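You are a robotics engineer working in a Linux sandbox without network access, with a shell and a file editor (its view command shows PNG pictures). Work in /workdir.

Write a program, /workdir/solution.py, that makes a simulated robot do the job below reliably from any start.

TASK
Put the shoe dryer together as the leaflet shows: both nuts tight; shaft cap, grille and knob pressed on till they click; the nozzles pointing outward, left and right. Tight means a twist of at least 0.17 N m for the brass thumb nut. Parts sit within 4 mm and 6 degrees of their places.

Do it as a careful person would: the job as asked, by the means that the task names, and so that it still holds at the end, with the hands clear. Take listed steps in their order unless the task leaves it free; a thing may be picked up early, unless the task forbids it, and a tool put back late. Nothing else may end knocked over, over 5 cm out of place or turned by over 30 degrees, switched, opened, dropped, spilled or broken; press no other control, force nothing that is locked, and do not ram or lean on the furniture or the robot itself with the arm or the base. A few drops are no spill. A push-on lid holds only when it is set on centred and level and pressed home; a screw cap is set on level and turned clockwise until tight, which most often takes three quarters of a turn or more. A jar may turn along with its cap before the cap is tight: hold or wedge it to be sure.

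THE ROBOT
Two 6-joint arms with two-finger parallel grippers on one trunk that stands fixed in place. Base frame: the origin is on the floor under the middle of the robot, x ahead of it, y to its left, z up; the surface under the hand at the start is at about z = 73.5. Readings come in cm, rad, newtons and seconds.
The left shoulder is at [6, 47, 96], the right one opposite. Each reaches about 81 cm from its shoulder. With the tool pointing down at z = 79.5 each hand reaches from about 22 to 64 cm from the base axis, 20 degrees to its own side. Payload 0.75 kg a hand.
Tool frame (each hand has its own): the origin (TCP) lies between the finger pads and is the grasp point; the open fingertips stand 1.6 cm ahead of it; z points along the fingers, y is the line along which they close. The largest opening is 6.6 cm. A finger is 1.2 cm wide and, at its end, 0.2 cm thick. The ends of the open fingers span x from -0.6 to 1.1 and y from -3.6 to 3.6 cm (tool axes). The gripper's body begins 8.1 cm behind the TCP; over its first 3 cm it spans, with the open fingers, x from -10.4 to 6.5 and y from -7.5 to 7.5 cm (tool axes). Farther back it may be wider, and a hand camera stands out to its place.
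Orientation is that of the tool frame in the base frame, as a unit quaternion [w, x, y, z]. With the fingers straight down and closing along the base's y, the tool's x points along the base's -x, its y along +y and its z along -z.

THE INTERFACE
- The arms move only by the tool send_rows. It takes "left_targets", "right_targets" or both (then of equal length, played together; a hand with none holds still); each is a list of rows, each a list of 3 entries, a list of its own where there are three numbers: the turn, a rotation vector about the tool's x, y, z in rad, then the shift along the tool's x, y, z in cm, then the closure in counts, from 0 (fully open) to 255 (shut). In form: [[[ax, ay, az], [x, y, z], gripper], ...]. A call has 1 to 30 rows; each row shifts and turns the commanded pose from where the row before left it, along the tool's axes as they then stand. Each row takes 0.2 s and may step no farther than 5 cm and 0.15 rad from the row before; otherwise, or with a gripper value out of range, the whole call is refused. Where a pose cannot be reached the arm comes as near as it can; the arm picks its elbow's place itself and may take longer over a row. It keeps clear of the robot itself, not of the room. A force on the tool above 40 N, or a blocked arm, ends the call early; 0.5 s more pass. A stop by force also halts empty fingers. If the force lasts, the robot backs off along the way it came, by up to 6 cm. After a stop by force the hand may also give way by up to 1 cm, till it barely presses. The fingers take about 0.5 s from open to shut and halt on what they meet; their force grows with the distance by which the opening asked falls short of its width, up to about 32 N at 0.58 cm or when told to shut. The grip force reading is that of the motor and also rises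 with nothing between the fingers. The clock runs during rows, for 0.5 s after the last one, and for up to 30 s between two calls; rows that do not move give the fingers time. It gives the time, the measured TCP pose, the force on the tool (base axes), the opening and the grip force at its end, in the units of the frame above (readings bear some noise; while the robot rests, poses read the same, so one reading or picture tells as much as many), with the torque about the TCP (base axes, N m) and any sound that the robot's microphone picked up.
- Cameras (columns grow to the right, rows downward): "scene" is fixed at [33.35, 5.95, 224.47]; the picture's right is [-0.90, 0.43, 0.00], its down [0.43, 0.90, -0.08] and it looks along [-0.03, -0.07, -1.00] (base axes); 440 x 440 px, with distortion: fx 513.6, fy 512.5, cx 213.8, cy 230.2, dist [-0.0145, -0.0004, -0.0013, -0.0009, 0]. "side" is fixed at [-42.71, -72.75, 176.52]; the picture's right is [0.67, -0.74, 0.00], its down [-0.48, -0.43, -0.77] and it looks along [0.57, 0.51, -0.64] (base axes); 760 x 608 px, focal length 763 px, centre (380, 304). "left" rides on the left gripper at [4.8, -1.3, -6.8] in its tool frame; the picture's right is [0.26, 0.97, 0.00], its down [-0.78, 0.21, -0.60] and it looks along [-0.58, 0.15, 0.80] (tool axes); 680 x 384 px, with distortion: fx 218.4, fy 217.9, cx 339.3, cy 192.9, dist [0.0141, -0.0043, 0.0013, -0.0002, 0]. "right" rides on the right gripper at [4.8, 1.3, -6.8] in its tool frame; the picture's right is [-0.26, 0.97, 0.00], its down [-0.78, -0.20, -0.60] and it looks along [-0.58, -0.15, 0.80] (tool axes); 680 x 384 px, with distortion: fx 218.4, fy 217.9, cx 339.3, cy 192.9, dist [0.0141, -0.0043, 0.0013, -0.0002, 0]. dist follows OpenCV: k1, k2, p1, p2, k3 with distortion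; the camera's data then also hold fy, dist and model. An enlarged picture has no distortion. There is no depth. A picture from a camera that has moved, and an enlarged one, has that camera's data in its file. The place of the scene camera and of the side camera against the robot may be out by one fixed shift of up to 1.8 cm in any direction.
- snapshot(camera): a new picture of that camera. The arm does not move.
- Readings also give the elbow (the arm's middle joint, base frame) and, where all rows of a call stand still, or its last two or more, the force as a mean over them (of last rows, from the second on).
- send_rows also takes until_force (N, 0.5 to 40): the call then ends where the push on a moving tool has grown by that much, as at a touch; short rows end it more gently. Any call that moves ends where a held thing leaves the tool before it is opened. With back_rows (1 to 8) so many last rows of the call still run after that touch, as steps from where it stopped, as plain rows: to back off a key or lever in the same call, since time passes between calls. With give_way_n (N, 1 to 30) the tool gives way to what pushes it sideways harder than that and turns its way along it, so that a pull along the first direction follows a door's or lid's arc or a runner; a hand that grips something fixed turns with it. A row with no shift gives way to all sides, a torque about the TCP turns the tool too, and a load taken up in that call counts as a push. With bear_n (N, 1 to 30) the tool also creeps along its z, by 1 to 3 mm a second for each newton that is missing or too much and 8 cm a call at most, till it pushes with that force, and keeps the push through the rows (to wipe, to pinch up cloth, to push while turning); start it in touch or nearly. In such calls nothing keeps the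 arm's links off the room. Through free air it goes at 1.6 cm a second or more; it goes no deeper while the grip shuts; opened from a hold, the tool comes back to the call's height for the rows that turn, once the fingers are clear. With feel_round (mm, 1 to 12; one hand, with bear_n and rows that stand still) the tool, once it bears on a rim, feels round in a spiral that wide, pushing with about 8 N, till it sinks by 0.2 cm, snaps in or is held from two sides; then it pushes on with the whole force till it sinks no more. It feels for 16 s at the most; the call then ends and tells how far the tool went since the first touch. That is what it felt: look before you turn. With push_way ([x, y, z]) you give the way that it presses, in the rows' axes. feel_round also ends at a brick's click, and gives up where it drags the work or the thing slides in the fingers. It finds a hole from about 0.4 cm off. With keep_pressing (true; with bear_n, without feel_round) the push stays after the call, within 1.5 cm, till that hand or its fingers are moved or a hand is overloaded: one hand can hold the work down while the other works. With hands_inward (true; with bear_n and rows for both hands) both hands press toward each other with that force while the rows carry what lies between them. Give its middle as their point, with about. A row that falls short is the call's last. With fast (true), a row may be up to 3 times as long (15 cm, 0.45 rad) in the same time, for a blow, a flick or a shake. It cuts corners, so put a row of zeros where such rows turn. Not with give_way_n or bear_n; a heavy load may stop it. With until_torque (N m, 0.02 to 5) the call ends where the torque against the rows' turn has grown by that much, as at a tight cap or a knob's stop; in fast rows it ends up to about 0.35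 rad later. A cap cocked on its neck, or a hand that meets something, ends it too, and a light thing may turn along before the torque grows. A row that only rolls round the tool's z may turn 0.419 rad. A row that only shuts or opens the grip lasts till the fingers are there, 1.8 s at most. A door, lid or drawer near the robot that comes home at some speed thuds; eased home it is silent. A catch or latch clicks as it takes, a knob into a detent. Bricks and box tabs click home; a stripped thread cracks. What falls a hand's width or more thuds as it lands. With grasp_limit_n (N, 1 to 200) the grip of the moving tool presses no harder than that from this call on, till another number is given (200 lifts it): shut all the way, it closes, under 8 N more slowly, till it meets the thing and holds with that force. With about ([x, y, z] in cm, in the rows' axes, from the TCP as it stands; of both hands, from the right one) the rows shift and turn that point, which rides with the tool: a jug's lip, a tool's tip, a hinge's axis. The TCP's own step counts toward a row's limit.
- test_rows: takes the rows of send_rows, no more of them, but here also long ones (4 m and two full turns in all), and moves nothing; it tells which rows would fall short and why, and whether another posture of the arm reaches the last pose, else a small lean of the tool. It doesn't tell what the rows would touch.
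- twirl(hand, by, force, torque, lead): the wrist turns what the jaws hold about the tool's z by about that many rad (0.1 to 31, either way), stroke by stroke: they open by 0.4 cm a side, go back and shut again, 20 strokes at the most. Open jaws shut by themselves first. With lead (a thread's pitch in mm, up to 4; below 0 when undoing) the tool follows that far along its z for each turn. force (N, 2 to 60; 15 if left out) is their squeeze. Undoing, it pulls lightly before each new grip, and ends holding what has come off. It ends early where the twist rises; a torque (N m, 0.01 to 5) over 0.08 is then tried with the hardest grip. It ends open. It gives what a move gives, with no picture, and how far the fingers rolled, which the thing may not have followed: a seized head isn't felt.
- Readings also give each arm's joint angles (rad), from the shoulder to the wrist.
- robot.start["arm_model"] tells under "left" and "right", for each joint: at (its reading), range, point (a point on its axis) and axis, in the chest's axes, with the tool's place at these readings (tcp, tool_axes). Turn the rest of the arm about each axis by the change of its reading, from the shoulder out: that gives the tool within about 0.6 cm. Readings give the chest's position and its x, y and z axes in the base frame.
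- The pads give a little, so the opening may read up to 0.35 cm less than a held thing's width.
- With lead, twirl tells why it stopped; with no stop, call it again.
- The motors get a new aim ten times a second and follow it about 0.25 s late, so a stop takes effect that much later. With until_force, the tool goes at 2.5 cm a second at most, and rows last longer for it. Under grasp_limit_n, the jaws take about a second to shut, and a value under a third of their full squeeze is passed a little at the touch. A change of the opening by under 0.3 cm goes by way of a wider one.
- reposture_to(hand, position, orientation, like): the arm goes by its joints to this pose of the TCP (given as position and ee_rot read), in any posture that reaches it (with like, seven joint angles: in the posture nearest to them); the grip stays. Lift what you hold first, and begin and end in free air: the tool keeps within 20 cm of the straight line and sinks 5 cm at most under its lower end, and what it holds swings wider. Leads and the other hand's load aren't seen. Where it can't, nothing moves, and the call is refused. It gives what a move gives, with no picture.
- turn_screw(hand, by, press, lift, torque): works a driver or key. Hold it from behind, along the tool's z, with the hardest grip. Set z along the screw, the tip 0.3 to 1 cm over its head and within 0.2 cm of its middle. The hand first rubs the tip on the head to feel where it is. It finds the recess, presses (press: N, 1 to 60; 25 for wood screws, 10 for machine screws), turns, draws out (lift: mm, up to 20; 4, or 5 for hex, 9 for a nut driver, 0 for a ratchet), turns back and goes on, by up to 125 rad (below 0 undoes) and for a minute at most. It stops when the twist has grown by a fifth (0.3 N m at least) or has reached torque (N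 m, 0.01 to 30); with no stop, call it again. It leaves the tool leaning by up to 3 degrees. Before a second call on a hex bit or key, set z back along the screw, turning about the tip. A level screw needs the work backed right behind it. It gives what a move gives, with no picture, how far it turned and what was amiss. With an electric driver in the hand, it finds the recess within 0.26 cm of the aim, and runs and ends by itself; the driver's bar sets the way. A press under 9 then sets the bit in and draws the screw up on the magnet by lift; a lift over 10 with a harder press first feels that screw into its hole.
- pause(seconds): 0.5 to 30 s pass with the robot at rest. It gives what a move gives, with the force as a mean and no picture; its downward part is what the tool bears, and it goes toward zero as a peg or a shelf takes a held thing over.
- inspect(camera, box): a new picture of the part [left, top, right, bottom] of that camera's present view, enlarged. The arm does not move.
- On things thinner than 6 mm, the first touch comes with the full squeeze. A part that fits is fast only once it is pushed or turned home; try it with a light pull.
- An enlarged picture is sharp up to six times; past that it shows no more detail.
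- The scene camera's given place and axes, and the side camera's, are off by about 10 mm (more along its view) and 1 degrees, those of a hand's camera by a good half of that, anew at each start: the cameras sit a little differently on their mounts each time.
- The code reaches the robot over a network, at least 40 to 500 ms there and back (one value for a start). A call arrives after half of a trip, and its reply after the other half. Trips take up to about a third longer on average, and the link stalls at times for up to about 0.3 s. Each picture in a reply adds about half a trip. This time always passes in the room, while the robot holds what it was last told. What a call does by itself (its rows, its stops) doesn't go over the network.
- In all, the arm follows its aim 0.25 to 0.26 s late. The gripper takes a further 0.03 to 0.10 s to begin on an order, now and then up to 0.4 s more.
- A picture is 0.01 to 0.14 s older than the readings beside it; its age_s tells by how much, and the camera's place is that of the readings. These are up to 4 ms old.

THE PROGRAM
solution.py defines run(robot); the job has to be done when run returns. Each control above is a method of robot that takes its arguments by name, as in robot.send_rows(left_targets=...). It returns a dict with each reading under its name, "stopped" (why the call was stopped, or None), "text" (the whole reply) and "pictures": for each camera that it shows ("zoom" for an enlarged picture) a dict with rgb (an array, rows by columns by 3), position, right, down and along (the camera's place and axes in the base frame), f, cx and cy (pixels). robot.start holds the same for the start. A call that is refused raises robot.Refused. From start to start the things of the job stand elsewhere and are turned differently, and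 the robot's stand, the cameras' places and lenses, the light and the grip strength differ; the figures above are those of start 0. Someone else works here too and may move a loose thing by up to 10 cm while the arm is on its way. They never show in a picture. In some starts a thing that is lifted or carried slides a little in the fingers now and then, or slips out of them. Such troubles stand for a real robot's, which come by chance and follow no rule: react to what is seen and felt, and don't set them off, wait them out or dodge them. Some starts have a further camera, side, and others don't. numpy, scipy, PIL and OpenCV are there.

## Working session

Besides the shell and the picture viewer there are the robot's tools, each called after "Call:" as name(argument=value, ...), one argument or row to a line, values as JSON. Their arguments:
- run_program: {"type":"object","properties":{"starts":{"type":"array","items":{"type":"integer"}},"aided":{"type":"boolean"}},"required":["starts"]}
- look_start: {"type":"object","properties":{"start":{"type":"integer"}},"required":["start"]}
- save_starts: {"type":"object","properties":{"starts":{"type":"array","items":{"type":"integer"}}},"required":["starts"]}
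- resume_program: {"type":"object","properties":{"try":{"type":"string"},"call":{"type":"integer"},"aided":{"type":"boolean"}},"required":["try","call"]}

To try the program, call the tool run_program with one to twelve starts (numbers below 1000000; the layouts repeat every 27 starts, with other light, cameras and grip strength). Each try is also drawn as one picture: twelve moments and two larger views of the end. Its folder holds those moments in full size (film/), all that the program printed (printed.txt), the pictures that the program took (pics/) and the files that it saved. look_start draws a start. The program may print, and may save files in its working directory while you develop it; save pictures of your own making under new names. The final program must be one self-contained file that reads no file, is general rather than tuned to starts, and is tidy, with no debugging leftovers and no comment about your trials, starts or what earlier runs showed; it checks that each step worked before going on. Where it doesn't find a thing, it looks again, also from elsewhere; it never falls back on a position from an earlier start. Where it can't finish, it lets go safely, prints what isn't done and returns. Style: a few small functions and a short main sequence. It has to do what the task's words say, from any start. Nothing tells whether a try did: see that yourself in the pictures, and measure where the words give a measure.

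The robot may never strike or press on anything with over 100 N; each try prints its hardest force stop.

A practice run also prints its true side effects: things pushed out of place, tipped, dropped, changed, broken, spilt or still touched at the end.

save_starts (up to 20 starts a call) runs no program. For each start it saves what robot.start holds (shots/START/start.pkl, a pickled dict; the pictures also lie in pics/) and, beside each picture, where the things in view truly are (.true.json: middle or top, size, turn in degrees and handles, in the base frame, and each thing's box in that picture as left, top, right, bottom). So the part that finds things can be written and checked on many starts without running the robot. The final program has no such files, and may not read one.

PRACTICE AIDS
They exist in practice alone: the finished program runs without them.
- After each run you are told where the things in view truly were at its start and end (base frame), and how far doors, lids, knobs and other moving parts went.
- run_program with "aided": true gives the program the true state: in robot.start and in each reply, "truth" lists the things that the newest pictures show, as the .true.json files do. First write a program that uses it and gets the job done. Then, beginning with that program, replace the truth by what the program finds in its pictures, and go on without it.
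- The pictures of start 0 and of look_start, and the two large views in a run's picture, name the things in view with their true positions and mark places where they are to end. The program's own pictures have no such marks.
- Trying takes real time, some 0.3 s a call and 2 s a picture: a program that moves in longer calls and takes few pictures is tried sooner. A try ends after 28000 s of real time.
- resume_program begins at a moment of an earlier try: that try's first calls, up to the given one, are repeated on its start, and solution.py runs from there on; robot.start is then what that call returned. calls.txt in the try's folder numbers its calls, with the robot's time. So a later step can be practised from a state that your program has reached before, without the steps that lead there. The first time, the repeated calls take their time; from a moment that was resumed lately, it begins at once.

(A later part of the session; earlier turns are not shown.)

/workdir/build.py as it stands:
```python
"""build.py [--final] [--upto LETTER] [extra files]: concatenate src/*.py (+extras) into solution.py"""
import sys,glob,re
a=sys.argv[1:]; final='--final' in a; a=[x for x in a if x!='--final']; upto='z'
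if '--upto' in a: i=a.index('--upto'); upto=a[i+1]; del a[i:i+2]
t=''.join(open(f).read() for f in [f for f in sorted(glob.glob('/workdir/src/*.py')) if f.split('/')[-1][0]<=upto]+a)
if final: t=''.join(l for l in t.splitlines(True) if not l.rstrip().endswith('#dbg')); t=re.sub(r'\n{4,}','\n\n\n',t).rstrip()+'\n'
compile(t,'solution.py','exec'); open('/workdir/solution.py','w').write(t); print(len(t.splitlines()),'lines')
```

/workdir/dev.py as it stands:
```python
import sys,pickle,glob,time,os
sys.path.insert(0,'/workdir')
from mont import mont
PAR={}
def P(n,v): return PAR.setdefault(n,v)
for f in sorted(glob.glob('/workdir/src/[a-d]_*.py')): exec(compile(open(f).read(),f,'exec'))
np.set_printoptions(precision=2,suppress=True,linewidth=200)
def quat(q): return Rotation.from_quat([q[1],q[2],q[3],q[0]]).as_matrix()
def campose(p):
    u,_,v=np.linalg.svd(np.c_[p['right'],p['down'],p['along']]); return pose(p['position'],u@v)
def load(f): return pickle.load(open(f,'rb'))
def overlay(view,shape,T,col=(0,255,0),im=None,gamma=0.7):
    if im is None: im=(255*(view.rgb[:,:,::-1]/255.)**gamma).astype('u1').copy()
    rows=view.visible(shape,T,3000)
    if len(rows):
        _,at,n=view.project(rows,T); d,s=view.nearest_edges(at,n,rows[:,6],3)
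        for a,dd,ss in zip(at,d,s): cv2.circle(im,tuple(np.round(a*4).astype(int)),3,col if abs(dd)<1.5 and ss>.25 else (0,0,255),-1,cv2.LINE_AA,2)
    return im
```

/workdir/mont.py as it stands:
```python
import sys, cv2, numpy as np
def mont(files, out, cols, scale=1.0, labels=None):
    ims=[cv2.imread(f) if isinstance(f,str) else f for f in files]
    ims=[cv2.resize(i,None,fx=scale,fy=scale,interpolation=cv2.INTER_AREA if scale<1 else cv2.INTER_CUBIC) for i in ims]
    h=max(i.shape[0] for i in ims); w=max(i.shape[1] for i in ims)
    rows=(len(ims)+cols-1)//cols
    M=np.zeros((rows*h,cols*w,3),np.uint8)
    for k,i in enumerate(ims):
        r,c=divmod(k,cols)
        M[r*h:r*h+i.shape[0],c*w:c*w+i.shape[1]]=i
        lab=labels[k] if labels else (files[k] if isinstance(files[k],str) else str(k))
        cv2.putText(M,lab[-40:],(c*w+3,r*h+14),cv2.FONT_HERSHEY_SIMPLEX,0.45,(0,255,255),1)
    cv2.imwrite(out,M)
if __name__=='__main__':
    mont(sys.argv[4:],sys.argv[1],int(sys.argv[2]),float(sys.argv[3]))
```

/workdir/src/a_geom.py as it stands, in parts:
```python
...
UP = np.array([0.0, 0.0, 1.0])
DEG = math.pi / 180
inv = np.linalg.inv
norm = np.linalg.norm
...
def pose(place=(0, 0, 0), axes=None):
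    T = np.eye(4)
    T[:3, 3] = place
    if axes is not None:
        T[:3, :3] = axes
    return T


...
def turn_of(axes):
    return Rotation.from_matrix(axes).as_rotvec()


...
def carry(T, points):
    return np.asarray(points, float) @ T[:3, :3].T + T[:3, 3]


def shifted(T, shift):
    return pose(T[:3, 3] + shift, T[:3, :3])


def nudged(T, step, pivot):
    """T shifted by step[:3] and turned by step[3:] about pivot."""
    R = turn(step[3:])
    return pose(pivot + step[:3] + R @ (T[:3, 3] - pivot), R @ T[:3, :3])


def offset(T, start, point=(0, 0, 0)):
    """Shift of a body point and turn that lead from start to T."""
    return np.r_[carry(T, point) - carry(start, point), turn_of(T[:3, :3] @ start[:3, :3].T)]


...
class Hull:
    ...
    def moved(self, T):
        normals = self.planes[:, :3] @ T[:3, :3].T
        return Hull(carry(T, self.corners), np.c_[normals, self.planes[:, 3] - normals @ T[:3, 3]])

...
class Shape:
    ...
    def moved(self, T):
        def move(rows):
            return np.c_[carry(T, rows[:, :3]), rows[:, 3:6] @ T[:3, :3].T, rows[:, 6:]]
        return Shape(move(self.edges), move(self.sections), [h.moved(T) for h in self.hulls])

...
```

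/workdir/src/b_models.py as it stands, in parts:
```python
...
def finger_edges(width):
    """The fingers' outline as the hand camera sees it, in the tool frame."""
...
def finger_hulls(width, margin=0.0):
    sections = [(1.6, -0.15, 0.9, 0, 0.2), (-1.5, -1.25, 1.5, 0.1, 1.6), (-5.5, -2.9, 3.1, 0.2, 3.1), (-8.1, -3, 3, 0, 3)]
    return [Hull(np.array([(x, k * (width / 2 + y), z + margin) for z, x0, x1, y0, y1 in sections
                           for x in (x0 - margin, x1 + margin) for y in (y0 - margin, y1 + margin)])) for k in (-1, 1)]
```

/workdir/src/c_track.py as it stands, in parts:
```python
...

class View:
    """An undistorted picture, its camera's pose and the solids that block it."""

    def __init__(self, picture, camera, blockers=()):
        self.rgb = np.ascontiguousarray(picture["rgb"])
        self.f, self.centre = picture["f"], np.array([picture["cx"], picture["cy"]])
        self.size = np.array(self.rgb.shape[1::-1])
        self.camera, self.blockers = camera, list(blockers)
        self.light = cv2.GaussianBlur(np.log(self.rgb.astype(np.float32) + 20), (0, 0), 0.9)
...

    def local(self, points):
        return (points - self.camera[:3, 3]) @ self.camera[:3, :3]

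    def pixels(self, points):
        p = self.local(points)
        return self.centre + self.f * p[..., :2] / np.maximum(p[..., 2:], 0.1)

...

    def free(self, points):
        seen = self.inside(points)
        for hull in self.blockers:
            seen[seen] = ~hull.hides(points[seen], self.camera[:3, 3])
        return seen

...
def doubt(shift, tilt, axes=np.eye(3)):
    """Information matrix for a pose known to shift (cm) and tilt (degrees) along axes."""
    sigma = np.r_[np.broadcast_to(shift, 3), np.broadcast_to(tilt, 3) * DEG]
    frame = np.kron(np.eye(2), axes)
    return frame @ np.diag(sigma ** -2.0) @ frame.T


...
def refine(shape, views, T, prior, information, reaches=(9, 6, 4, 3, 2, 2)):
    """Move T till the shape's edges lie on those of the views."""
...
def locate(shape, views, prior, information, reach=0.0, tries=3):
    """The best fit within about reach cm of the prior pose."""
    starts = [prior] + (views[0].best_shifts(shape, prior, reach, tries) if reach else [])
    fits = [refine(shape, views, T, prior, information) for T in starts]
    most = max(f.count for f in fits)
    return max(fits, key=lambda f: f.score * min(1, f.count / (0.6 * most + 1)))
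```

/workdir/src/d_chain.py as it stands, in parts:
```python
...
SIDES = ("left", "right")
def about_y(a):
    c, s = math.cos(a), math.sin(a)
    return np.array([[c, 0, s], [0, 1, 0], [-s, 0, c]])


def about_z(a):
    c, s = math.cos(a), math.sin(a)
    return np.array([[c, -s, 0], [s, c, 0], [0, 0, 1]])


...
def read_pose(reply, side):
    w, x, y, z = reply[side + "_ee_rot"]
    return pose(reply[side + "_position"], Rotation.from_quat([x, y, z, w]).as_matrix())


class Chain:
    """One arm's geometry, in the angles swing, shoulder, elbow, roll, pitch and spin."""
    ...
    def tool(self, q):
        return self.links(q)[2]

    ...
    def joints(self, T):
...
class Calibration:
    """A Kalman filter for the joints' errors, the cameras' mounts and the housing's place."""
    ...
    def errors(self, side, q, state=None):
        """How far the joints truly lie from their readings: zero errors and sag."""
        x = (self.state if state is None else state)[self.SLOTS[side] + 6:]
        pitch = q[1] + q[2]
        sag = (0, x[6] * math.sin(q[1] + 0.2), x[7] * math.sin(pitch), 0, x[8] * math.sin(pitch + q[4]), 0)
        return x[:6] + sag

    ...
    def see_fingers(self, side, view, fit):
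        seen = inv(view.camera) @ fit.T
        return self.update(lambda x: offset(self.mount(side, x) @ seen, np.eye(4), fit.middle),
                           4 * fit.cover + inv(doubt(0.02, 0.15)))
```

Call:
run_program(
  starts=[2,9],
)

```text
start 2: the program ran to its end; ended at 162 s after 146 calls; force stops 0; side effects: none; picture: runs/008_start2/film.png
truly, at the start (base frame, cm): dryer housing middle [44.0, 6.5, 77.5], turned -90.0 degrees; yellow fan wheel middle [58.0, 1.8, 74.6], turned -73.0 degrees; blue filter middle [34.5, 37.1, 76.5], turned -31.0 degrees; green charcoal pot middle [29.4, -0.1, 75.6], turned -158.0 degrees; blue filter middle [32.2, 33.3, 76.5], turned -31.0 degrees; green charcoal pot middle [23.1, 18.3, 75.6], turned 163.0 degrees; dryer lid middle [55.6, 38.6, 74.8], turned -89.0 degrees; long air tube middle [30.3, -24.8, 80.6], turned 1.0 degrees; orange nozzle middle [46.5, -11.9, 77.9], turned -145.0 degrees; long air tube middle [66.8, -11.3, 80.6], turned 71.0 degrees; orange nozzle middle [53.2, -16.5, 77.1], turned -80.0 degrees; short air tube middle [60.6, -19.4, 77.6], turned -15.0 degrees; orange nozzle middle [53.5, -25.6, 77.1], turned -64.0 degrees; short air tube middle [35.9, -16.1, 77.6], turned 123.0 degrees; orange nozzle middle [50.0, -42.2, 77.1], turned -108.0 degrees; red shaft cap middle [32.9, 24.0, 74.2], turned -63.0 degrees
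truly, at the end (base frame, cm): dryer housing middle [44.0, 6.5, 77.5], turned -90.0 degrees; yellow fan wheel middle [58.0, 1.8, 74.6], turned -73.0 degrees; blue filter middle [34.5, 37.1, 76.5], turned -31.0 degrees; green charcoal pot middle [29.4, -0.1, 75.6], turned -158.0 degrees; blue filter middle [32.2, 33.3, 76.5], turned -31.0 degrees; green charcoal pot middle [23.1, 18.3, 75.6], turned 163.0 degrees; dryer lid middle [55.6, 38.6, 74.8], turned -89.0 degrees; long air tube middle [30.3, -24.8, 80.6], turned 1.0 degrees; orange nozzle middle [46.5, -11.9, 77.9], turned -145.0 degrees; long air tube middle [66.8, -11.3, 80.6], turned 71.0 degrees; orange nozzle middle [53.2, -16.5, 77.1], turned -80.0 degrees; short air tube middle [60.6, -19.4, 77.6], turned -15.0 degrees; orange nozzle middle [53.5, -25.6, 77.1], turned -64.0 degrees; short air tube middle [35.9, -16.1, 77.6], turned 123.0 degrees; orange nozzle middle [50.0, -42.2, 77.1], turned -108.0 degrees; red shaft cap middle [32.9, 24.0, 74.2], turned -63.0 degrees

start 9: the program ran to its end; ended at 163 s after 146 calls; force stops 0; side effects: none; picture: runs/008_start9/film.png
truly, at the start (base frame, cm): dryer housing middle [46.5, -4.7, 77.5], turned 92.0 degrees; yellow fan wheel middle [28.3, 0.7, 74.6], turned -73.0 degrees; blue filter middle [28.3, 37.9, 76.5], turned 11.0 degrees; green charcoal pot middle [24.1, -11.9, 75.6], turned 153.0 degrees; blue filter middle [29.1, 33.6, 76.5], turned 11.0 degrees; green charcoal pot middle [31.8, 25.7, 75.6], turned -125.0 degrees; dryer lid middle [44.8, 31.5, 74.8], turned -86.0 degrees; long air tube middle [57.4, -36.2, 80.6], turned -136.0 degrees; orange nozzle middle [37.6, -24.0, 77.1], turned -48.0 degrees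; long air tube middle [50.7, -53.3, 80.6], turned 50.0 degrees; orange nozzle middle [33.8, -31.4, 77.1], turned -174.0 degrees; short air tube middle [50.2, -25.2, 77.6], turned 119.0 degrees; orange nozzle middle [43.5, -35.2, 77.9], turned -147.0 degrees; short air tube middle [27.8, -39.7, 77.6], turned -15.0 degrees; orange nozzle middle [58.1, -45.9, 75.0], turned -25.0 degrees; red shaft cap middle [26.4, 21.1, 74.2], turned -14.0 degrees
truly, at the end (base frame, cm): dryer housing middle [46.5, -4.7, 77.5], turned 92.0 degrees; yellow fan wheel middle [28.3, 0.7, 74.6], turned -73.0 degrees; blue filter middle [28.3, 37.9, 76.5], turned 11.0 degrees; green charcoal pot middle [24.1, -11.9, 75.6], turned 153.0 degrees; blue filter middle [29.1, 33.6, 76.5], turned 11.0 degrees; green charcoal pot middle [31.8, 25.7, 75.6], turned -125.0 degrees; dryer lid middle [44.8, 31.5, 74.8], turned -86.0 degrees; long air tube middle [57.4, -36.2, 80.6], turned -136.0 degrees; orange nozzle middle [37.6, -24.0, 77.1], turned -48.0 degrees; long air tube middle [50.7, -53.3, 80.6], turned 50.0 degrees; orange nozzle middle [33.8, -31.4, 77.1], turned -174.0 degrees; short air tube middle [50.2, -25.2, 77.6], turned 119.0 degrees; orange nozzle middle [43.5, -35.2, 77.9], turned -147.0 degrees; short air tube middle [27.8, -39.7, 77.6], turned -15.0 degrees; orange nozzle middle [58.1, -45.9, 75.0], turned -25.0 degrees; red shaft cap middle [26.4, 21.1, 74.2], turned -14.0 degrees
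```

```bash
cd /workdir && cat > t10.py <<'EOF'
from dev import *
L=load('runs/008_start2/log.pkl'); p=None
for side,tag,a,q,F,t in L[:36]:
    print('%6s'%tag,'cmd-q',(a-q)/DEG,'dq',(q-(q if p is None else p))/DEG,F); p=q
for s in(2,9):
    L=load(f'runs/008_start{s}/log.pkl')
    for i,l in enumerate(L):
        if l[1]=='base':
            e=[(x[2]-x[3])/DEG for x in L[i:i+36]]
            print(s,l[0],'bias',(e[2]+e[3])/2,'d',abs(e[2]-e[3])/2,'d again',abs(e[33]-e[34])/2,'slow',abs(e[22]-e[32])/2,'creep',e[35]-e[34])
EOF
python3 t10.py
```

```text
  base cmd-q [ 0.04  0.47  0.88 -0.37 -0.88  0.05] dq [0. 0. 0. 0. 0. 0.] [1.3, -1.6, 2.1]
     4 cmd-q [ 0.13 -1.58  0.55 -0.22  0.06  0.15] dq [ 3.91 -1.95  4.33  3.85  3.05  3.9 ] [3.3, -3.4, -1.1]
    -4 cmd-q [-0.14  0.27 -0.38 -0.59 -0.16 -0.16] dq [-3.72  2.15 -3.06 -3.63 -3.78 -3.69] [-2.7, 2.9, -0.6]
     4 cmd-q [ 0.03 -1.6   0.46  0.2   0.43  0.04] dq [ 3.83 -2.12  3.16  3.2   3.41  3.8 ] [2.8, -3.3, -0.9]
     0 cmd-q [ 0.   -1.59  0.37  0.11  0.43  0.04] dq [ 0.03 -0.01  0.09  0.09  0.   -0.  ] [3.6, -3.3, -0.3]
     0 cmd-q [-0.01 -1.55  0.32  0.11  0.44  0.03] dq [ 0.01 -0.04  0.06  0.   -0.02  0.01] [3.5, -2.9, -1.1]
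     0 cmd-q [-0.05 -1.56  0.35  0.19  0.34 -0.04] dq [ 0.05  0.01 -0.03 -0.08  0.1   0.08] [2.4, -2.4, -1.6]
  -0.3 cmd-q [-0.22 -1.24  0.06 -0.09  0.   -0.22] dq [-0.14 -0.02 -0.01 -0.01  0.04 -0.13] [0.5, -1.8, -1.4]
  -0.3 cmd-q [-0.19 -0.94 -0.18 -0.28 -0.29 -0.23] dq [-0.33  0.   -0.05 -0.12 -0.01 -0.29] [0.4, -0.9, -0.5]
  -0.3 cmd-q [-0.02 -0.63 -0.36 -0.45 -0.03 -0.08] dq [-0.47 -0.02 -0.12 -0.13 -0.56 -0.44] [0.1, 0.1, 0.2]
  -0.3 cmd-q [-0.06 -0.23 -0.41 -0.37 -0.05  0.32] dq [-0.26 -0.09 -0.25 -0.38 -0.28 -0.7 ] [-1.8, 2.1, -0.6]
  -0.3 cmd-q [-0.   -0.05 -0.24 -0.56 -0.48  0.33] dq [-0.36  0.11 -0.47 -0.11  0.13 -0.31] [-2.6, 3.0, -1.3]
  -0.3 cmd-q [-0.01  0.25 -0.45 -0.43 -0.31  0.18] dq [-0.29 -0.   -0.09 -0.43 -0.47 -0.15] [-2.5, 3.1, 0.2]
  -0.3 cmd-q [ 0.06  0.35 -0.09 -0.55 -0.59  0.18] dq [-0.37  0.21 -0.65 -0.18 -0.03 -0.3 ] [-2.8, 3.1, -0.2]
  -0.3 cmd-q [-0.02  0.37 -0.23 -0.5  -0.61 -0.01] dq [-0.22  0.28 -0.16 -0.34 -0.28 -0.11] [-2.0, 3.7, 0.0]
  -0.3 cmd-q [-0.01  0.35 -0.3  -0.62 -0.67  0.41] dq [-0.32  0.32 -0.23 -0.18 -0.24 -0.72] [-2.4, 3.7, -0.9]
  -0.3 cmd-q [ 0.06  0.49 -0.38 -0.68 -0.3   0.41] dq [-0.37  0.16 -0.22 -0.24 -0.67 -0.3 ] [-2.4, 2.2, -0.7]
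  -0.3 cmd-q [-0.05  0.5  -0.4  -0.64 -0.43  0.29] dq [-0.18  0.29 -0.28 -0.34 -0.18 -0.18] [-1.7, 2.9, -0.9]
  -0.3 cmd-q [-0.01  0.43 -0.26 -0.69 -0.54  0.25] dq [-0.34  0.38 -0.44 -0.25 -0.19 -0.26] [-2.6, 3.0, -0.7]
  -0.1 cmd-q [-0.06  0.56 -0.42 -0.46 -0.27  0.09] dq [-0.05 -0.03  0.06 -0.33 -0.37  0.06] [-3.6, 3.3, -0.2]
  -0.1 cmd-q [-0.09  0.42 -0.29 -0.56 -0.37  0.06] dq [-0.08  0.23 -0.23 -0.    0.   -0.08] [-3.3, 3.4, -0.7]
  -0.1 cmd-q [-0.18  0.5  -0.39 -0.41 -0.19 -0.11] dq [-0.01  0.03 -0.   -0.25 -0.28  0.08] [-3.2, 2.5, -0.5]
  -0.1 cmd-q [-0.09  0.58 -0.48 -0.51 -0.28 -0.14] dq [-0.19  0.02 -0.01 -0.   -0.01 -0.07] [-2.4, 2.8, -0.6]
     0 cmd-q [-0.06  0.41 -0.31 -0.5  -0.45 -0.12] dq [-0.02  0.17 -0.17 -0.01  0.17 -0.02] [-2.6, 4.1, 0.0]
     0 cmd-q [-0.04  0.44 -0.35 -0.51 -0.28 -0.09] dq [-0.02 -0.02  0.04  0.01 -0.17 -0.02] [-1.9, 3.1, 1.1]
   0.5 cmd-q [ 0.42 -0.11  0.27 -0.44  0.06  0.52] dq [ 0.03  0.05 -0.11  0.43  0.16 -0.12] [0.7, -1.1, 0.0]
   0.5 cmd-q [ 0.29 -0.65  0.37 -0.17  0.27  0.47] dq [0.64 0.04 0.4  0.23 0.29 0.55] [1.9, -3.1, -1.0]
   0.5 cmd-q [ 0.2  -1.11  0.29 -0.26  0.41  0.59] dq [ 0.59 -0.04  0.58  0.59  0.36  0.38] [3.1, -2.5, -0.3]
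   0.5 cmd-q [ 0.28 -1.63  0.51 -0.27  0.08  0.27] dq [0.42 0.02 0.28 0.52 0.83 0.82] [2.9, -3.8, 0.1]
   0.5 cmd-q [ 0.04 -1.61  0.48  0.11  0.21  0.18] dq [ 0.74 -0.53  0.54  0.12  0.37  0.59] [3.1, -2.8, -0.1]
   0.5 cmd-q [ 0.18 -1.63  0.48 -0.17  0.17  0.57] dq [ 0.36 -0.48  0.5   0.78  0.55  0.11] [2.7, -3.9, -0.8]
   0.5 cmd-q [ 0.04 -1.44  0.34  0.09  0.34 -0.07] dq [ 0.65 -0.69  0.64  0.24  0.33  1.15] [3.6, -4.0, -0.3]
   0.5 cmd-q [ 0.25 -1.61  0.58 -0.12  0.15  0.35] dq [ 0.29 -0.32  0.26  0.71  0.69  0.08] [4.3, -3.4, -0.5]
    -4 cmd-q [-0.09  0.37 -0.65 -0.67 -0.23 -0.08] dq [-3.66  2.02 -2.77 -3.45 -3.62 -3.57] [-2.7, 3.2, -0.1]
     4 cmd-q [ 0.08 -1.58  0.44 -0.05  0.35  0.06] dq [ 3.83 -2.05  2.91  3.38  3.41  3.86] [3.5, -2.9, 0.4]
 pause cmd-q [ 0.01 -1.35  0.17  0.02  0.31 -0.04] dq [ 0.07 -0.23  0.27 -0.07  0.05  0.09] [2.6, -2.4, -1.0]
2 left bias [-0.05 -0.66  0.04 -0.2   0.13 -0.06] d [0.09 0.94 0.42 0.4  0.29 0.1 ] d again [0.09 0.97 0.54 0.31 0.29 0.07] slow [0.17 1.1  0.53 0.2  0.21 0.24] creep [-0.07  0.23 -0.27  0.07 -0.05 -0.09]
2 left bias [ 0.05 -0.92  0.08 -0.27 -0.09  0.21] d [0.1  1.16 0.23 0.3  0.42 0.29] d again [0.11 1.18 0.39 0.22 0.37 0.31] slow [0.11 1.21 0.33 0.2  0.05 0.24] creep [-0.03  0.15 -0.16 -0.01 -0.15 -0.03]
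2 right bias [-0.08 -0.24 -0.07  0.04  0.03 -0.12] d [0.29 1.12 0.53 0.13 0.39 0.46] d again [0.07 0.97 0.52 0.42 0.2  0.02] slow [0.15 0.8  0.1  0.34 0.53 0.13] creep [-0.15  0.2  -0.16 -0.03 -0.19 -0.15]
2 right bias [-0.04 -0.8   0.29  0.03 -0.13 -0.16] d [0.19 1.03 0.11 0.27 0.52 0.38] d again [0.14 1.28 0.51 0.27 0.38 0.33] slow [0.11 1.02 0.09 0.43 0.44 0.11] creep [-0.04  0.09 -0.   -0.19 -0.4  -0.03]
9 left bias [-0.21  0.04 -0.43  0.48  0.41 -0.33] d [0.23 1.1  0.4  0.32 0.37 0.28] d again [0.14 1.18 0.59 0.29 0.15 0.2 ] slow [0.12 0.9  0.25 0.19 0.28 0.07] creep [-0.07  0.17 -0.22 -0.01 -0.11 -0.07]
9 left bias [ 0.01 -0.3  -0.23  0.55  0.24  0.04] d [0.06 1.24 0.34 0.31 0.2  0.02] d again [0.13 1.09 0.13 0.22 0.44 0.33] slow [0.17 1.16 0.22 0.22 0.26 0.19] creep [-0.09  0.35 -0.39 -0.    0.04  0.02]
9 right bias [ 0.08 -0.5   0.07  0.05 -0.22  0.1 ] d [0.1  1.05 0.54 0.34 0.41 0.13] d again [0.26 0.85 0.33 0.21 0.47 0.34] slow [0.12 0.92 0.36 0.19 0.27 0.2 ] creep [-0.05  0.15 -0.18 -0.05 -0.28 -0.27]
9 right bias [-0.02 -0.98  0.06  0.06 -0.09 -0.02] d [0.16 1.15 0.23 0.14 0.64 0.38] d again [0.14 1.3  0.74 0.22 0.12 0.15] slow [0.09 1.14 0.32 0.33 0.26 0.21] creep [-0.09  0.31 -0.23 -0.02 -0.23 -0.21]
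```

```bash
cd /workdir && cat > exp/e2.py <<'EOF'
import pickle
np.set_printoptions(precision=2,suppress=True,linewidth=200)
def run(robot):
    log=[]
    side='left'
    C=Chain(robot.start,side)
    cmd=read_pose(robot.start,side)
    def go(qs,tag,g=255,**kw):
        nonlocal cmd
        rows=[]
        for q in qs:
            T=C.tool(q) if len(q)==6 else q; D=inv(cmd)@T; rows.append([turn_of(D[:3,:3]).tolist(),D[:3,3].tolist(),g]); cmd=T
        r=robot.send_rows(**{side+'_targets':rows},**kw)
        T=read_pose(r,side); q=C.joints(T); log.append((tag,C.joints(cmd),q,r))
        if tag[0]!='_': print(tag,'p',T[:3,3],'cmd-read',offset(cmd,T)*[1,1,1,57,57,57],'F',r[side+'_contact_force'],r[side+'_moment'],r['stopped'],r['clock'])
        if kw: print('    ',[l for l in r['text'].split('\n') if not l.startswith(('left_','right_','chest','clock'))])
        return r
    def line(p,tag,n=None,**kw):
        a=cmd[:3,3].copy(); p=np.array(p,float); n=n or max(1,math.ceil(norm(p-a)/2))
        return go([pose(a+(p-a)*k/n,cmd[:3,:3]) for k in range(1,n+1)],tag,**kw)
    def rel(d,tag,n=None,**kw): return line(cmd[:3,3]+d,tag,n,**kw)
    rng=np.random.default_rng(0)
    q0=C.joints(pose((42,45,88),about_y(math.pi))); a=C.joints(cmd)
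    go([a+(q0-a)*k/15 for k in range(1,16)],'base')
    for k in range(25): go([q0+rng.normal(size=6)*DEG*[.7,1,.7,1,1,1]],'_rand')
    go([q0],'base')
    line((42,45,78),'down'); line((42,45,75),'down'); 
    for k in range(5): rel((0,0,-1),'press')
    rel((0,0,0),'still',3)
    line((42,45,80),'up'); line((42,45,77),'down')
    line((42,45,67),'until4',20,until_force=4); rel((0,0,0),'still',3); rel((0,0,6),'up6'); rel((0,0,-2),'dn2')
    r=rel((0,0,-10),'until10',20,until_force=10); rel((0,0,0),'still',3); rel((0,0,6),'up6'); rel((0,0,-2),'dn2')
    r=rel((0,0,0),'bear8',5,bear_n=8); rel((0,0,0),'still',3); r=rel((0,0,0),'bear15',10,bear_n=15); rel((0,0,0),'still',3); rel((0,0,6),'up6'); rel((0,0,-2),'dn2')
    r=rel((0,0,0),'feel',5,bear_n=10,feel_round=3); rel((0,0,0),'still',3); rel((0,0,6),'up6'); rel((0,0,-2),'dn2')
    pickle.dump(log,open('log.pkl','wb'))
EOF
python3 build.py exp/e2.py
```

```text
654 lines
```

Call:
run_program(
  starts=[2],
)

```text
start 2: the program ran to its end; ended at 80 s after 55 calls; force stops 2, the hardest at 50 N; side effects: none; picture: runs/009_start2/film.png
truly, at the start (base frame, cm): dryer housing middle [44.0, 6.5, 77.5], turned -90.0 degrees; yellow fan wheel middle [58.0, 1.8, 74.6], turned -73.0 degrees; blue filter middle [34.5, 37.1, 76.5], turned -31.0 degrees; green charcoal pot middle [29.4, -0.1, 75.6], turned -158.0 degrees; blue filter middle [32.2, 33.3, 76.5], turned -31.0 degrees; green charcoal pot middle [23.1, 18.3, 75.6], turned 163.0 degrees; dryer lid middle [55.6, 38.6, 74.8], turned -89.0 degrees; long air tube middle [30.3, -24.8, 80.6], turned 1.0 degrees; orange nozzle middle [46.5, -11.9, 77.9], turned -145.0 degrees; long air tube middle [66.8, -11.3, 80.6], turned 71.0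 degrees; orange nozzle middle [53.2, -16.5, 77.1], turned -80.0 degrees; short air tube middle [60.6, -19.4, 77.6], turned -15.0 degrees; orange nozzle middle [53.5, -25.6, 77.1], turned -64.0 degrees; short air tube middle [35.9, -16.1, 77.6], turned 123.0 degrees; orange nozzle middle [50.0, -42.2, 77.1], turned -108.0 degrees; red shaft cap middle [32.9, 24.0, 74.2], turned -63.0 degrees
truly, at the end (base frame, cm): dryer housing middle [44.0, 6.5, 77.5], turned -90.0 degrees; yellow fan wheel middle [58.0, 1.8, 74.6], turned -73.0 degrees; blue filter middle [34.5, 37.1, 76.5], turned -31.0 degrees; green charcoal pot middle [29.4, -0.1, 75.6], turned -158.0 degrees; blue filter middle [32.2, 33.3, 76.5], turned -31.0 degrees; green charcoal pot middle [23.1, 18.3, 75.6], turned 163.0 degrees; dryer lid middle [55.6, 38.6, 74.8], turned -89.0 degrees; long air tube middle [30.3, -24.8, 80.6], turned 1.0 degrees; orange nozzle middle [46.5, -11.9, 77.9], turned -145.0 degrees; long air tube middle [66.8, -11.3, 80.6], turned 71.0 degrees; orange nozzle middle [53.2, -16.5, 77.1], turned -80.0 degrees; short air tube middle [60.6, -19.4, 77.6], turned -15.0 degrees; orange nozzle middle [53.5, -25.6, 77.1], turned -64.0 degrees; short air tube middle [35.9, -16.1, 77.6], turned 123.0 degrees; orange nozzle middle [50.0, -42.2, 77.1], turned -108.0 degrees; red shaft cap middle [32.9, 24.0, 74.2], turned -63.0 degrees
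01, -0.01] stopped in row 11 (left hand): the force on the tool changed by as much as was asked; the commanded pose now lies on the row's line, as far along as the tool got 45.6
     ["left joints allow a turn about the tool's z of: [2.967, -2.967]", 'stops so far: 2, the hardest at 50 N', "stopped in row 11 (left hand): the force on the tool changed by as much as was asked; the commanded pose now lies on the row's line, as far along as the tool got"]
still p [42.88 44.81 75.13] cmd-read [ -0.88   0.19 -14.13   0.46   2.05  -0.34] F [-0.7, 0.7, 0.1] [0.0, -0.09, 0.04] None 46.8
up6 p [42.23 44.84 80.02] cmd-read [ -0.23   0.16 -13.02   0.34   0.68  -0.11] F [-1.0, -0.3, -2.2] [-0.01, -0.12, -0.02] None 48.0
dn2 p [42.99 44.8  79.65] cmd-read [ -0.99   0.2  -14.65   0.46   2.74  -0.23] F [0.0, -0.3, 1.6] [-0.03, 0.1, 0.01] None 48.8
bear8 p [43.14 44.81 77.96] cmd-read [ -1.14   0.19 -12.96   0.46   2.85  -0.23] F [0.0, 0.5, 1.3] [-0.01, 0.1, -0.02] None 50.5
     ["left joints allow a turn about the tool's z of: [2.967, -2.967]", 'stops so far: 2, the hardest at 50 N']
still p [43.11 44.82 77.93] cmd-read [ -1.11   0.18 -12.93   0.46   2.74  -0.23] F [0.3, 0.2, 0.9] [0.04, 0.11, 0.03] None 51.7
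bear15 p [43.09 44.86 75.1 ] cmd-read [ -1.09   0.14 -10.1    0.46   2.74  -0.23] F [-6.7, -0.2, 19.0] [-0.01, 0.19, 0.0] None 54.3
     ["left joints allow a turn about the tool's z of: [2.967, -2.967]", 'stops so far: 2, the hardest at 50 N']
still p [43.08 44.86 75.1 ] cmd-read [ -1.08   0.14 -10.1    0.46   2.74  -0.23] F [-7.2, 2.0, 15.9] [-0.01, 0.14, -0.01] None 55.5
up6 p [42.32 44.84 79.48] cmd-read [-0.32  0.16 -8.48  0.46  0.91 -0.11] F [0.5, -0.7, -2.2] [0.0, -0.05, 0.0] None 56.7
dn2 p [42.94 44.87 78.93] cmd-read [-0.94  0.13 -9.93  0.57  2.51 -0.23] F [-1.3, 0.8, 2.3] [-0.01, 0.07, 0.0] None 57.5
feel p [42.97 44.89 75.11] cmd-read [-0.97  0.11 -6.11  0.23  2.96 -0.34] F [6.6, 4.6, 7.9] [0.09, 0.14, -0.06] None 76.9
     ["left joints allow a turn about the tool's z of: [3.142, -2.967]", 'the left tool went since the first touch: [-0.02, 0.0, 0.01]', 'stops so far: 2, the hardest at 50 N']
still p [42.97 44.89 75.11] cmd-read [-0.97  0.11 -6.11  0.23  3.08 -0.34] F [6.5, 5.6, 6.6] [0.09, 0.11, -0.04] None 78.1
up6 p [41.91 44.46 80.09] cmd-read [ 0.09  0.54 -5.09  0.57  1.14 -0.23] F [1.3, 0.7, -1.9] [-0.03, -0.08, 0.01] None 79.3
dn2 p [42.58 44.46 79.45] cmd-read [-0.58  0.54 -6.45  0.68  2.85  0.  ] F [2.2, -1.3, 1.5] [0.02, 0.08, -0.01] None 80.1
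```

```bash
cd /workdir && cut -c1-330 runs/009_start2/printed.txt | head -26; cat > t11.py <<'EOF'
from dev import *
L=load('runs/009_start2/log.pkl'); C=Chain(load('shots/2/start.pkl'),'left')
def jac(q):
    T=C.tool(q); return np.array([offset(C.tool(q+d),T) for d in np.eye(6)*1e-5]).T/1e-5*np.array([.01,.01,.01,1,1,1])[:,None]
X=[];Y=[]
for tag,a,q,r in L[:34]:
    X.append(a-q); Y.append(-jac(q).T@np.r_[r['left_contact_force'],r['left_moment']])
X=np.array(X);Y=np.array(Y)
for n in(27,34):
  for j in range(6):
    p=np.polyfit(X[:n,j],Y[:n,j],1); print(j,'kp %.1f off %.2f res %.3f sd %.3f'%(*p,(Y[:n,j]-np.polyval(p,X[:n,j])).std(),Y[:n,j].std()))
print(np.c_[X[26:]/DEG,Y[26:]])
EOF
python3 t11.py
```

```text
base p [42.15 44.74 88.69] cmd-read [-0.15  0.26 -0.69  0.57  0.8   0.23] F [1.3, -1.1, 2.2] [0.03, 0.09, -0.01] None 3.6
base p [42.13 44.81 87.71] cmd-read [-0.13  0.19  0.29  0.46 -0.23  0.11] F [3.2, 0.0, -0.3] [-0.01, -0.12, 0.03] None 24.7
down p [42.46 44.82 78.67] cmd-read [-0.46  0.18 -0.67  0.46  0.91  0.  ] F [0.7, 0.3, 1.2] [-0.03, 0.13, -0.06] None 26.3
down p [42.45 44.84 75.7 ] cmd-read [-0.45  0.16 -0.7   0.46  0.91 -0.11] F [1.2, 0.6, 1.5] [-0.01, 0.09, 0.01] None 27.3
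press p [42.45 44.86 75.07] cmd-read [-0.45  0.14 -1.07  0.46  1.03 -0.11] F [-3.9, 2.4, 17.9] [0.04, 0.3, -0.03] None 28.1
press p [42.45 44.74 75.1 ] cmd-read [-0.45  0.26 -2.1   0.68  1.14 -0.11] F [-1.0, 0.6, 0.3] [0.01, -0.01, 0.01] stopped in row 1 (left hand): the force on the tool passed its limit at 45 N (the readings are from after the stop); the commanded pose is now the measured one 29.3
press p [42.51 44.76 75.05] cmd-read [-0.51  0.24 -3.05  0.68  1.14 -0.11] F [-13.1, -0.3, 23.2] [0.04, 0.54, 0.0] None 30.1
press p [42.48 44.75 75.08] cmd-read [-0.48  0.25 -4.08  0.68  1.14 -0.11] F [-3.5, -0.7, 5.5] [-0.01, 0.01, 0.03] stopped in row 1 (left hand): the force on the tool passed its limit at 50 N (the readings are from after the stop); the commanded pose is now the measured one 31.2
press p [42.51 44.75 75.05] cmd-read [-0.51  0.25 -5.05  0.68  1.14 -0.11] F [-11.9, 1.6, 21.3] [0.02, 0.5, -0.01] None 32.0
still p [42.51 44.76 75.05] cmd-read [-0.51  0.24 -5.05  0.68  1.14 -0.11] F [-12.1, 1.1, 24.6] [0.05, 0.49, -0.01] None 33.2
up p [41.74 44.82 82.91] cmd-read [ 0.26  0.18 -2.91  0.57 -0.23  0.  ] F [-1.0, -0.4, -2.5] [-0.01, -0.1, 0.03] None 34.8
down p [42.7  44.77 81.65] cmd-read [-0.7   0.23 -4.65  0.68  2.17 -0.11] F [0.9, 0.7, 1.6] [0.01, 0.11, -0.01] None 35.8
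until4 p [42.88 44.79 75.13] cmd-read [-0.88  0.21 -8.13  0.68  2.05 -0.23] F [-2.7, 0.4, 5.4] [0.06, -0.02, 0.02] stopped in row 15 (left hand): the force on the tool changed by as much as was asked; the commanded pose now lies on the row's line, as far along as the tool got 39.5
     ["left joints allow a turn about the tool's z of: [2.967, -2.967]", 'stops so far: 2, the hardest at 50 N', "stopped in row 15 (left hand): the force on the tool changed by as much as was asked; the commanded pose now lies on the row's line, as far along as the tool got"]
still p [42.88 44.79 75.13] cmd-read [-0.88  0.21 -8.13  0.68  2.05 -0.23] F [-2.5, -1.0, 2.7] [0.01, -0.03, 0.0] None 40.7
up6 p [42.19 44.79 80.18] cmd-read [-0.19  0.21 -7.18  0.8   0.68 -0.11] F [-0.9, 0.4, -2.3] [-0.01, -0.07, 0.01] None 41.9
dn2 p [42.95 44.77 79.69] cmd-read [-0.95  0.23 -8.69  0.8   2.74 -0.11] F [1.1, 0.0, 1.7] [-0.01, 0.1, 0.03] None 42.7
until10 p [42.98 44.79 75.13] cmd-read [ -0.98   0.21 -14.13   0.91   2.28  -0.23] F [-2.0, -0.3, 5.8] [0.07, -0.01, -0.01] stopped in row 11 (left hand): the force on the tool changed by as much as was asked; the commanded pose now lies on the row's line, as far along as the tool got 45.6
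     ["left joints allow a turn about the tool's z of: [2.967, -2.967]", 'stops so far: 2, the hardest at 50 N', "stopped in row 11 (left hand): the force on the tool changed by as much as was asked; the commanded pose now lies on the row's line, as far along as the tool got"]
still p [42.88 44.81 75.13] cmd-read [ -0.88   0.19 -14.13   0.46   2.05  -0.34] F [-0.7, 0.7, 0.1] [0.0, -0.09, 0.04] None 46.8
up6 p [42.23 44.84 80.02] cmd-read [ -0.23   0.16 -13.02   0.34   0.68  -0.11] F [-1.0, -0.3, -2.2] [-0.01, -0.12, -0.02] None 48.0
dn2 p [42.99 44.8  79.65] cmd-read [ -0.99   0.2  -14.65   0.46   2.74  -0.23] F [0.0, -0.3, 1.6] [-0.03, 0.1, 0.01] None 48.8
bear8 p [43.14 44.81 77.96] cmd-read [ -1.14   0.19 -12.96   0.46   2.85  -0.23] F [0.0, 0.5, 1.3] [-0.01, 0.1, -0.02] None 50.5
     ["left joints allow a turn about the tool's z of: [2.967, -2.967]", 'stops so far: 2, the hardest at 50 N']
still p [43.11 44.82 77.93] cmd-read [ -1.11   0.18 -12.93   0.46   2.74  -0.23] F [0.3, 0.2, 0.9] [0.04, 0.11, 0.03] None 51.7
bear15 p [43.09 44.86 75.1 ] cmd-read [ -1.09   0.14 -10.1    0.46   2.74  -0.23] F [-6.7, -0.2, 19.0] [-0.01, 0.19, 0.0] None 54.3
0 kp 1.4 off 0.06 res 0.215 sd 0.215
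1 kp 12.0 off -0.01 res 0.505 sd 0.529
2 kp 111.7 off 0.13 res 0.613 sd 1.085
3 kp 5.2 off -0.02 res 0.091 sd 0.093
4 kp 11.8 off 0.07 res 0.556 sd 0.560
5 kp 1.4 off 0.01 res 0.023 sd 0.024
0 kp 2.4 off 0.02 res 0.264 sd 0.264
1 kp 28.1 off 0.14 res 1.137 sd 1.539
2 kp 115.2 off 0.07 res 0.673 sd 1.140
3 kp 1.3 off -0.00 res 0.104 sd 0.104
4 kp 23.6 off 0.08 res 0.644 sd 0.876
5 kp 0.7 off 0.00 res 0.025 sd 0.025
[[ 0.03 -0.65  0.27  0.57  0.17 -0.4  -0.1   0.28  1.22 -0.01  0.76  0.03]
 [ 0.02  0.83  0.43  0.64 -0.32 -0.47 -0.06  0.43  0.4  -0.06  0.01 -0.06]
 [-0.01  0.97  0.28  0.72 -0.31 -0.48 -0.25  0.69  0.69 -0.06  0.15  0.01]
 [-0.04  1.64  0.11  0.73 -0.7  -0.53 -0.76  5.39  0.99 -0.27 -1.04 -0.03]
 [ 0.03  3.39 -0.15  1.13 -2.06 -0.8  -0.21 -0.1  -0.4  -0.06 -0.19  0.01]
 [-0.01  4.93 -0.24  1.14 -3.52 -0.84  0.4   5.21 -2.36  0.11 -3.06  0.01]
 [ 0.01  6.72 -0.6   1.14 -4.94 -0.82  0.3   1.28 -0.6   0.13 -0.68  0.03]
 [ 0.01  8.37 -0.89  1.14 -6.3  -0.82 -0.31  4.78 -2.16 -0.1  -2.8  -0.  ]]
```

```bash
cd /workdir
cat > src/e_arm.py <<'EOF'


# ---------------------------------------------------------------- moving and looking

OPEN = 6.6
PLAY = np.array([0.13, 1.1, 0.4, 0.28, 0.33, 0.2]) * DEG


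class Trouble(Exception):
    """A step that did not work out."""


def steps_between(a, b, size):
    count = max(1, math.ceil(np.max(np.abs(b - a) / size)))
    return [a + (b - a) * k / count for k in range(1, count + 1)]


def line(start, end, spacing):
    step = offset(end, start)
    count = max(1, math.ceil(norm(step[:3]) / spacing), math.ceil(norm(step[3:]) / 0.1))
    return [nudged(start, step * k / count, start[:3, 3]) for k in range(1, count + 1)]


def zoom_box(view, middle, radius):
    """The part of a view that holds a ball, or None where enlarging gains little."""
    half = max(radius * view.f / max(view.local(middle)[2], 1), view.size[1] / 12) * view.size / view.size[1]
    if half[1] > 0.4 * view.size[1]:
        return None
    at = np.clip(view.pixels(middle), half, view.size - 1 - half)
    return [int(v) for v in np.round(np.r_[at - half, at + half])]


class Arm:
    """One arm. Poses given to it and by it are true ones; joint angles are as read."""

    def __init__(self, robot, side, calibration):
        self.robot, self.side, self.calibration = robot, side, calibration
        self.chain, self.lens = calibration.chains[side], robot.start["pictures"][side]
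        self.lag, self.closure, self.load = np.zeros(6), 0, None
        self.note(robot.start)

    def note(self, reply):
        self.reply = reply
        self.q = self.chain.joints(read_pose(reply, self.side))
        self.width = reply[self.side + "_grip_width"]
        self.force = np.array(reply[self.side + "_contact_force"])

    def tool(self, q=None):
        q = self.q if q is None else q
        return self.chain.tool(q + self.calibration.errors(self.side, q))

    def joints_for(self, T):
        q = self.chain.joints(T)
        return q - self.calibration.errors(self.side, q)

    def send(self, aims, **options):
        """Send the commanded poses that follow the present one as rows."""
        rows, last = [], self.chain.tool(self.q + self.lag)
        for aim in aims:
            for T in line(last, aim, 4.5):
                step, last = inv(last) @ T, T
                rows.append([turn_of(step[:3, :3]).tolist(), step[:3, 3].tolist(), self.closure])
        for k in range(0, len(rows), 30):
            self.note(self.robot.send_rows(**{self.side + "_targets": rows[k:k + 30]}, **options))
            if self.reply["stopped"]:
                break
        return self.reply["stopped"]

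    def follow(self, path, **options):
        """Go through these joint angles, leading each joint by the play that its friction causes."""
        lag, last, aims, run = self.lag, self.q, [], np.zeros(6)
        for q in path:
            run = np.where(run * (q - last) >= 0, run, 0) + q - last
            lag = lag + (np.sign(run) * PLAY - lag) * np.clip(abs(run) / (0.12 * DEG) - 0.3, 0, 1)
            aims.append(self.chain.tool(q + lag))
            last = q
        stopped = self.send(aims, **options)
        self.lag = np.where(abs(run) > 0.6 * DEG, lag, np.clip(last + lag - self.q, -PLAY, PLAY))
        if stopped:
            self.lag = lag * (1, 0, 1, 1, 1, 1)
        return stopped

    def glide(self, T, spacing=2.0, **options):
        return self.follow([self.joints_for(P) for P in line(self.tool(), T, spacing)], **options)

    def swing(self, *waypoints):
        path = [self.q]
        for q in waypoints:
            path += steps_between(path[-1], q, np.array([3.5, 3.5, 4, 4, 4, 5.5]) * DEG)
        return self.follow(path[1:])

    def settle(self, T, point=(0, 0, 1.6), within=0.07, tries=6):
        """Correct till the tool's point lies over its place; tell the miss."""
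        for k in range(tries + 1):
            miss = offset(T, self.tool(), point)
            if k == tries or norm(miss[:2]) < within and abs(miss[2]) < 0.3 and norm(miss[3:]) < 1.2 * DEG:
                return miss
            self.glide(shifted(T, -UP * miss[2] * (abs(miss[2]) < 0.3)))

    def grip(self, width, **options):
        self.closure = round(255 * float(np.clip(1 - width / OPEN, 0, 1)))
        self.send([self.chain.tool(self.q + self.lag)] * 2, **options)

    def camera(self):
        return self.calibration.camera(self.side, self.q)

    def look(self, middle=None, radius=None):
        """The hand camera's whole view, or the enlarged part round a ball."""
        height, width = self.lens["rgb"].shape[:2]
        box = None if middle is None else zoom_box(Lens(self.lens, self.camera()), middle, radius)
        picture = self.robot.inspect(camera=self.side, box=box or [0, 0, width, height])["pictures"]["zoom"]
        tool = self.tool()
        return View(picture, self.camera(), [h.moved(tool) for h in finger_hulls(self.width, 0.1)])

    def find_fingers(self):
        """Measure how the camera sits on the hand."""
        for radius, reach in ((99, 1.5), (3.5, 0.3)):
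            shape, tool = finger_edges(self.width), self.tool()
            view = self.look(carry(tool, (0, 0, 1)), radius)
            view.blockers = []
            fit = locate(shape, [view], tool, doubt(0.5, 0.8), reach, 4)
            fit = refine(shape, [view], fit.T, tool, doubt(0.5, 0.8))
            print(self.side, "fingers", round(fit.score, 2), offset(fit.T, tool, (0, 0, 1.6)))  #dbg
            if fit.score < 0.55:
                return False
            self.calibration.see_fingers(self.side, view, fit)
        return True
EOF
python3 - <<'EOF'
s=open('/workdir/src/c_track.py').read()
old=s[s.index('class View:'):s.index('    def local(')]
new='''class Lens:
    """A pinhole camera at a pose."""

    def __init__(self, picture, camera):
        self.f, self.centre = picture["f"], np.array([picture["cx"], picture["cy"]])
        self.size, self.camera, self.eye = np.array(picture["rgb"].shape[1::-1]), camera, camera[:3, 3]

'''
s=s.replace(old,new)
s=s.replace('''    def free(self, points):''','''
class View(Lens):
    """An undistorted picture, its camera's pose and the solids that block it."""

    def __init__(self, picture, camera, blockers=()):
        super().__init__(picture, camera)
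        self.rgb, self.blockers, self.maps = np.ascontiguousarray(picture["rgb"]), list(blockers), {}
        light = cv2.GaussianBlur(np.log(self.rgb.astype(np.float32) + 20), (0, 0), 0.9)
        gx, gy = (cv2.Sobel(light, -1, a, 1 - a, scale=1 / 8) for a in (1, 0))
        mean = np.full((1, 3), 1 / 3)
        self.tensor = cv2.merge([cv2.transform(g, mean) for g in (gx * gx, gx * gy, gy * gy)])
        self.slope = cv2.merge([cv2.transform(g, mean) for g in (gx, gy)])
        self.faint = max(0.018, 3.0 * math.sqrt(np.median(self.tensor[::4, ::4, 0])))

    def free(self, points):''')
open('/workdir/src/c_track.py','w').write(s)
EOF
sed -i 's/\[a-d\]_/[a-y]_/' dev.py
cat > t12.py <<'EOF'
from dev import *
for f in('runs/007_start2/h_right_04.pkl','runs/007_start2/hz_right_04.pkl','runs/005_start2/scene.pkl','runs/005_start2/sc_h.pkl'):
    p=load(f); print({k:(v if k!='rgb' else v.shape) for k,v in p.items() if k not in('r','truth')})
EOF
python3 t12.py
```

```text
{'position': array([ 28.58,  -4.78, 100.24]), 'right': array([-0.6 ,  0.8 , -0.02]), 'down': array([0.64, 0.49, 0.59]), 'along': array([ 0.48,  0.34, -0.81]), 'f': 218.1, 'cx': 338.8, 'cy': 194.2, 'age_s': 0.076, 'rgb': (385, 680, 3)}
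{'position': array([ 28.58,  -4.78, 100.24]), 'right': array([-0.6 ,  0.8 , -0.02]), 'down': array([0.64, 0.49, 0.59]), 'along': array([ 0.48,  0.34, -0.81]), 'f': 779.3, 'cx': 335.6, 'cy': 147.6, 'age_s': 0.078, 'rgb': (385, 680, 3)}
{'position': array([ 19.91,   3.27, 184.87]), 'right': array([-0.24, -0.97,  0.  ]), 'down': array([-0.96,  0.24, -0.16]), 'along': array([ 0.15, -0.04, -0.99]), 'f': 455.4, 'cx': 213.8, 'cy': 230.2, 'fy': 454.5, 'dist': array([-0.01, -0.  , -0.  , -0.  ,  0.  ]), 'model': 'radial', 'age_s': 0.09, 'rgb': (440, 440, 3)}
{'position': array([ 19.91,   3.27, 184.87]), 'right': array([-0.24, -0.97,  0.  ]), 'down': array([-0.96,  0.24, -0.16]), 'along': array([ 0.15, -0.04, -0.99]), 'f': 1513.9, 'cx': 342.3, 'cy': 293.7, 'age_s': 0.098, 'rgb': (440, 440, 3)}
```

```bash
cd /workdir && cat > exp/e3.py <<'EOF'
import pickle
np.set_printoptions(precision=2,suppress=True,linewidth=200)
def down(x,y,z,yaw=0): return pose((x,y,z),about_z(yaw)@about_y(math.pi))
def run(robot):
    cal=Calibration(robot.start); arms=[Arm(robot,s,cal) for s in SIDES]; out={'truth':list(robot.start['truth']),'hand':[]}
    for arm,k in zip(arms,(1,-1)):
        arm.swing(arm.joints_for(shifted(arm.tool(),UP*6)),arm.joints_for(down(24,k*66,106,k*0.7)))
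        ok=arm.find_fingers()
    out['tiles']=[]
    for u in(0,146,292):
        for v in(0,146,292):
            r=robot.inspect(camera='scene',box=[u,v,u+148,v+148]); out['tiles'].append(r['pictures']['zoom']); out['truth']+=r['truth']
    for arm,k in zip(arms,(1,-1)):
        for x,y,yaw in((30,42,0),(48,40,0),(44,14,-0.6),(28,12,-0.6)):
            arm.swing(arm.joints_for(down(x,k*y,106,k*yaw)))
            r=robot.inspect(camera=arm.side,box=[0,0,680,384]); out['hand'].append((arm.side,arm.q,arm.camera(),arm.tool(),r['pictures']['zoom']))
        arm.swing(arm.joints_for(down(24,k*66,106,k*0.7)))
        q0=arm.q.copy(); d=np.array([3,-4,4,3,3,3])*DEG; e=[]
        for j in range(5):
            q=q0+d*(1-j%2); arm.swing(q); e.append((q-arm.q)*np.sign(d)*(1-2*(j%2)))
        print('play',(PLAY+np.mean(e[1:],0)/2)/DEG)
    out['state']=cal.state,cal.cover; out['start']=robot.start
    pickle.dump(out,open('survey.pkl','wb'))
EOF
python3 build.py exp/e3.py
```

```text
774 lines
```

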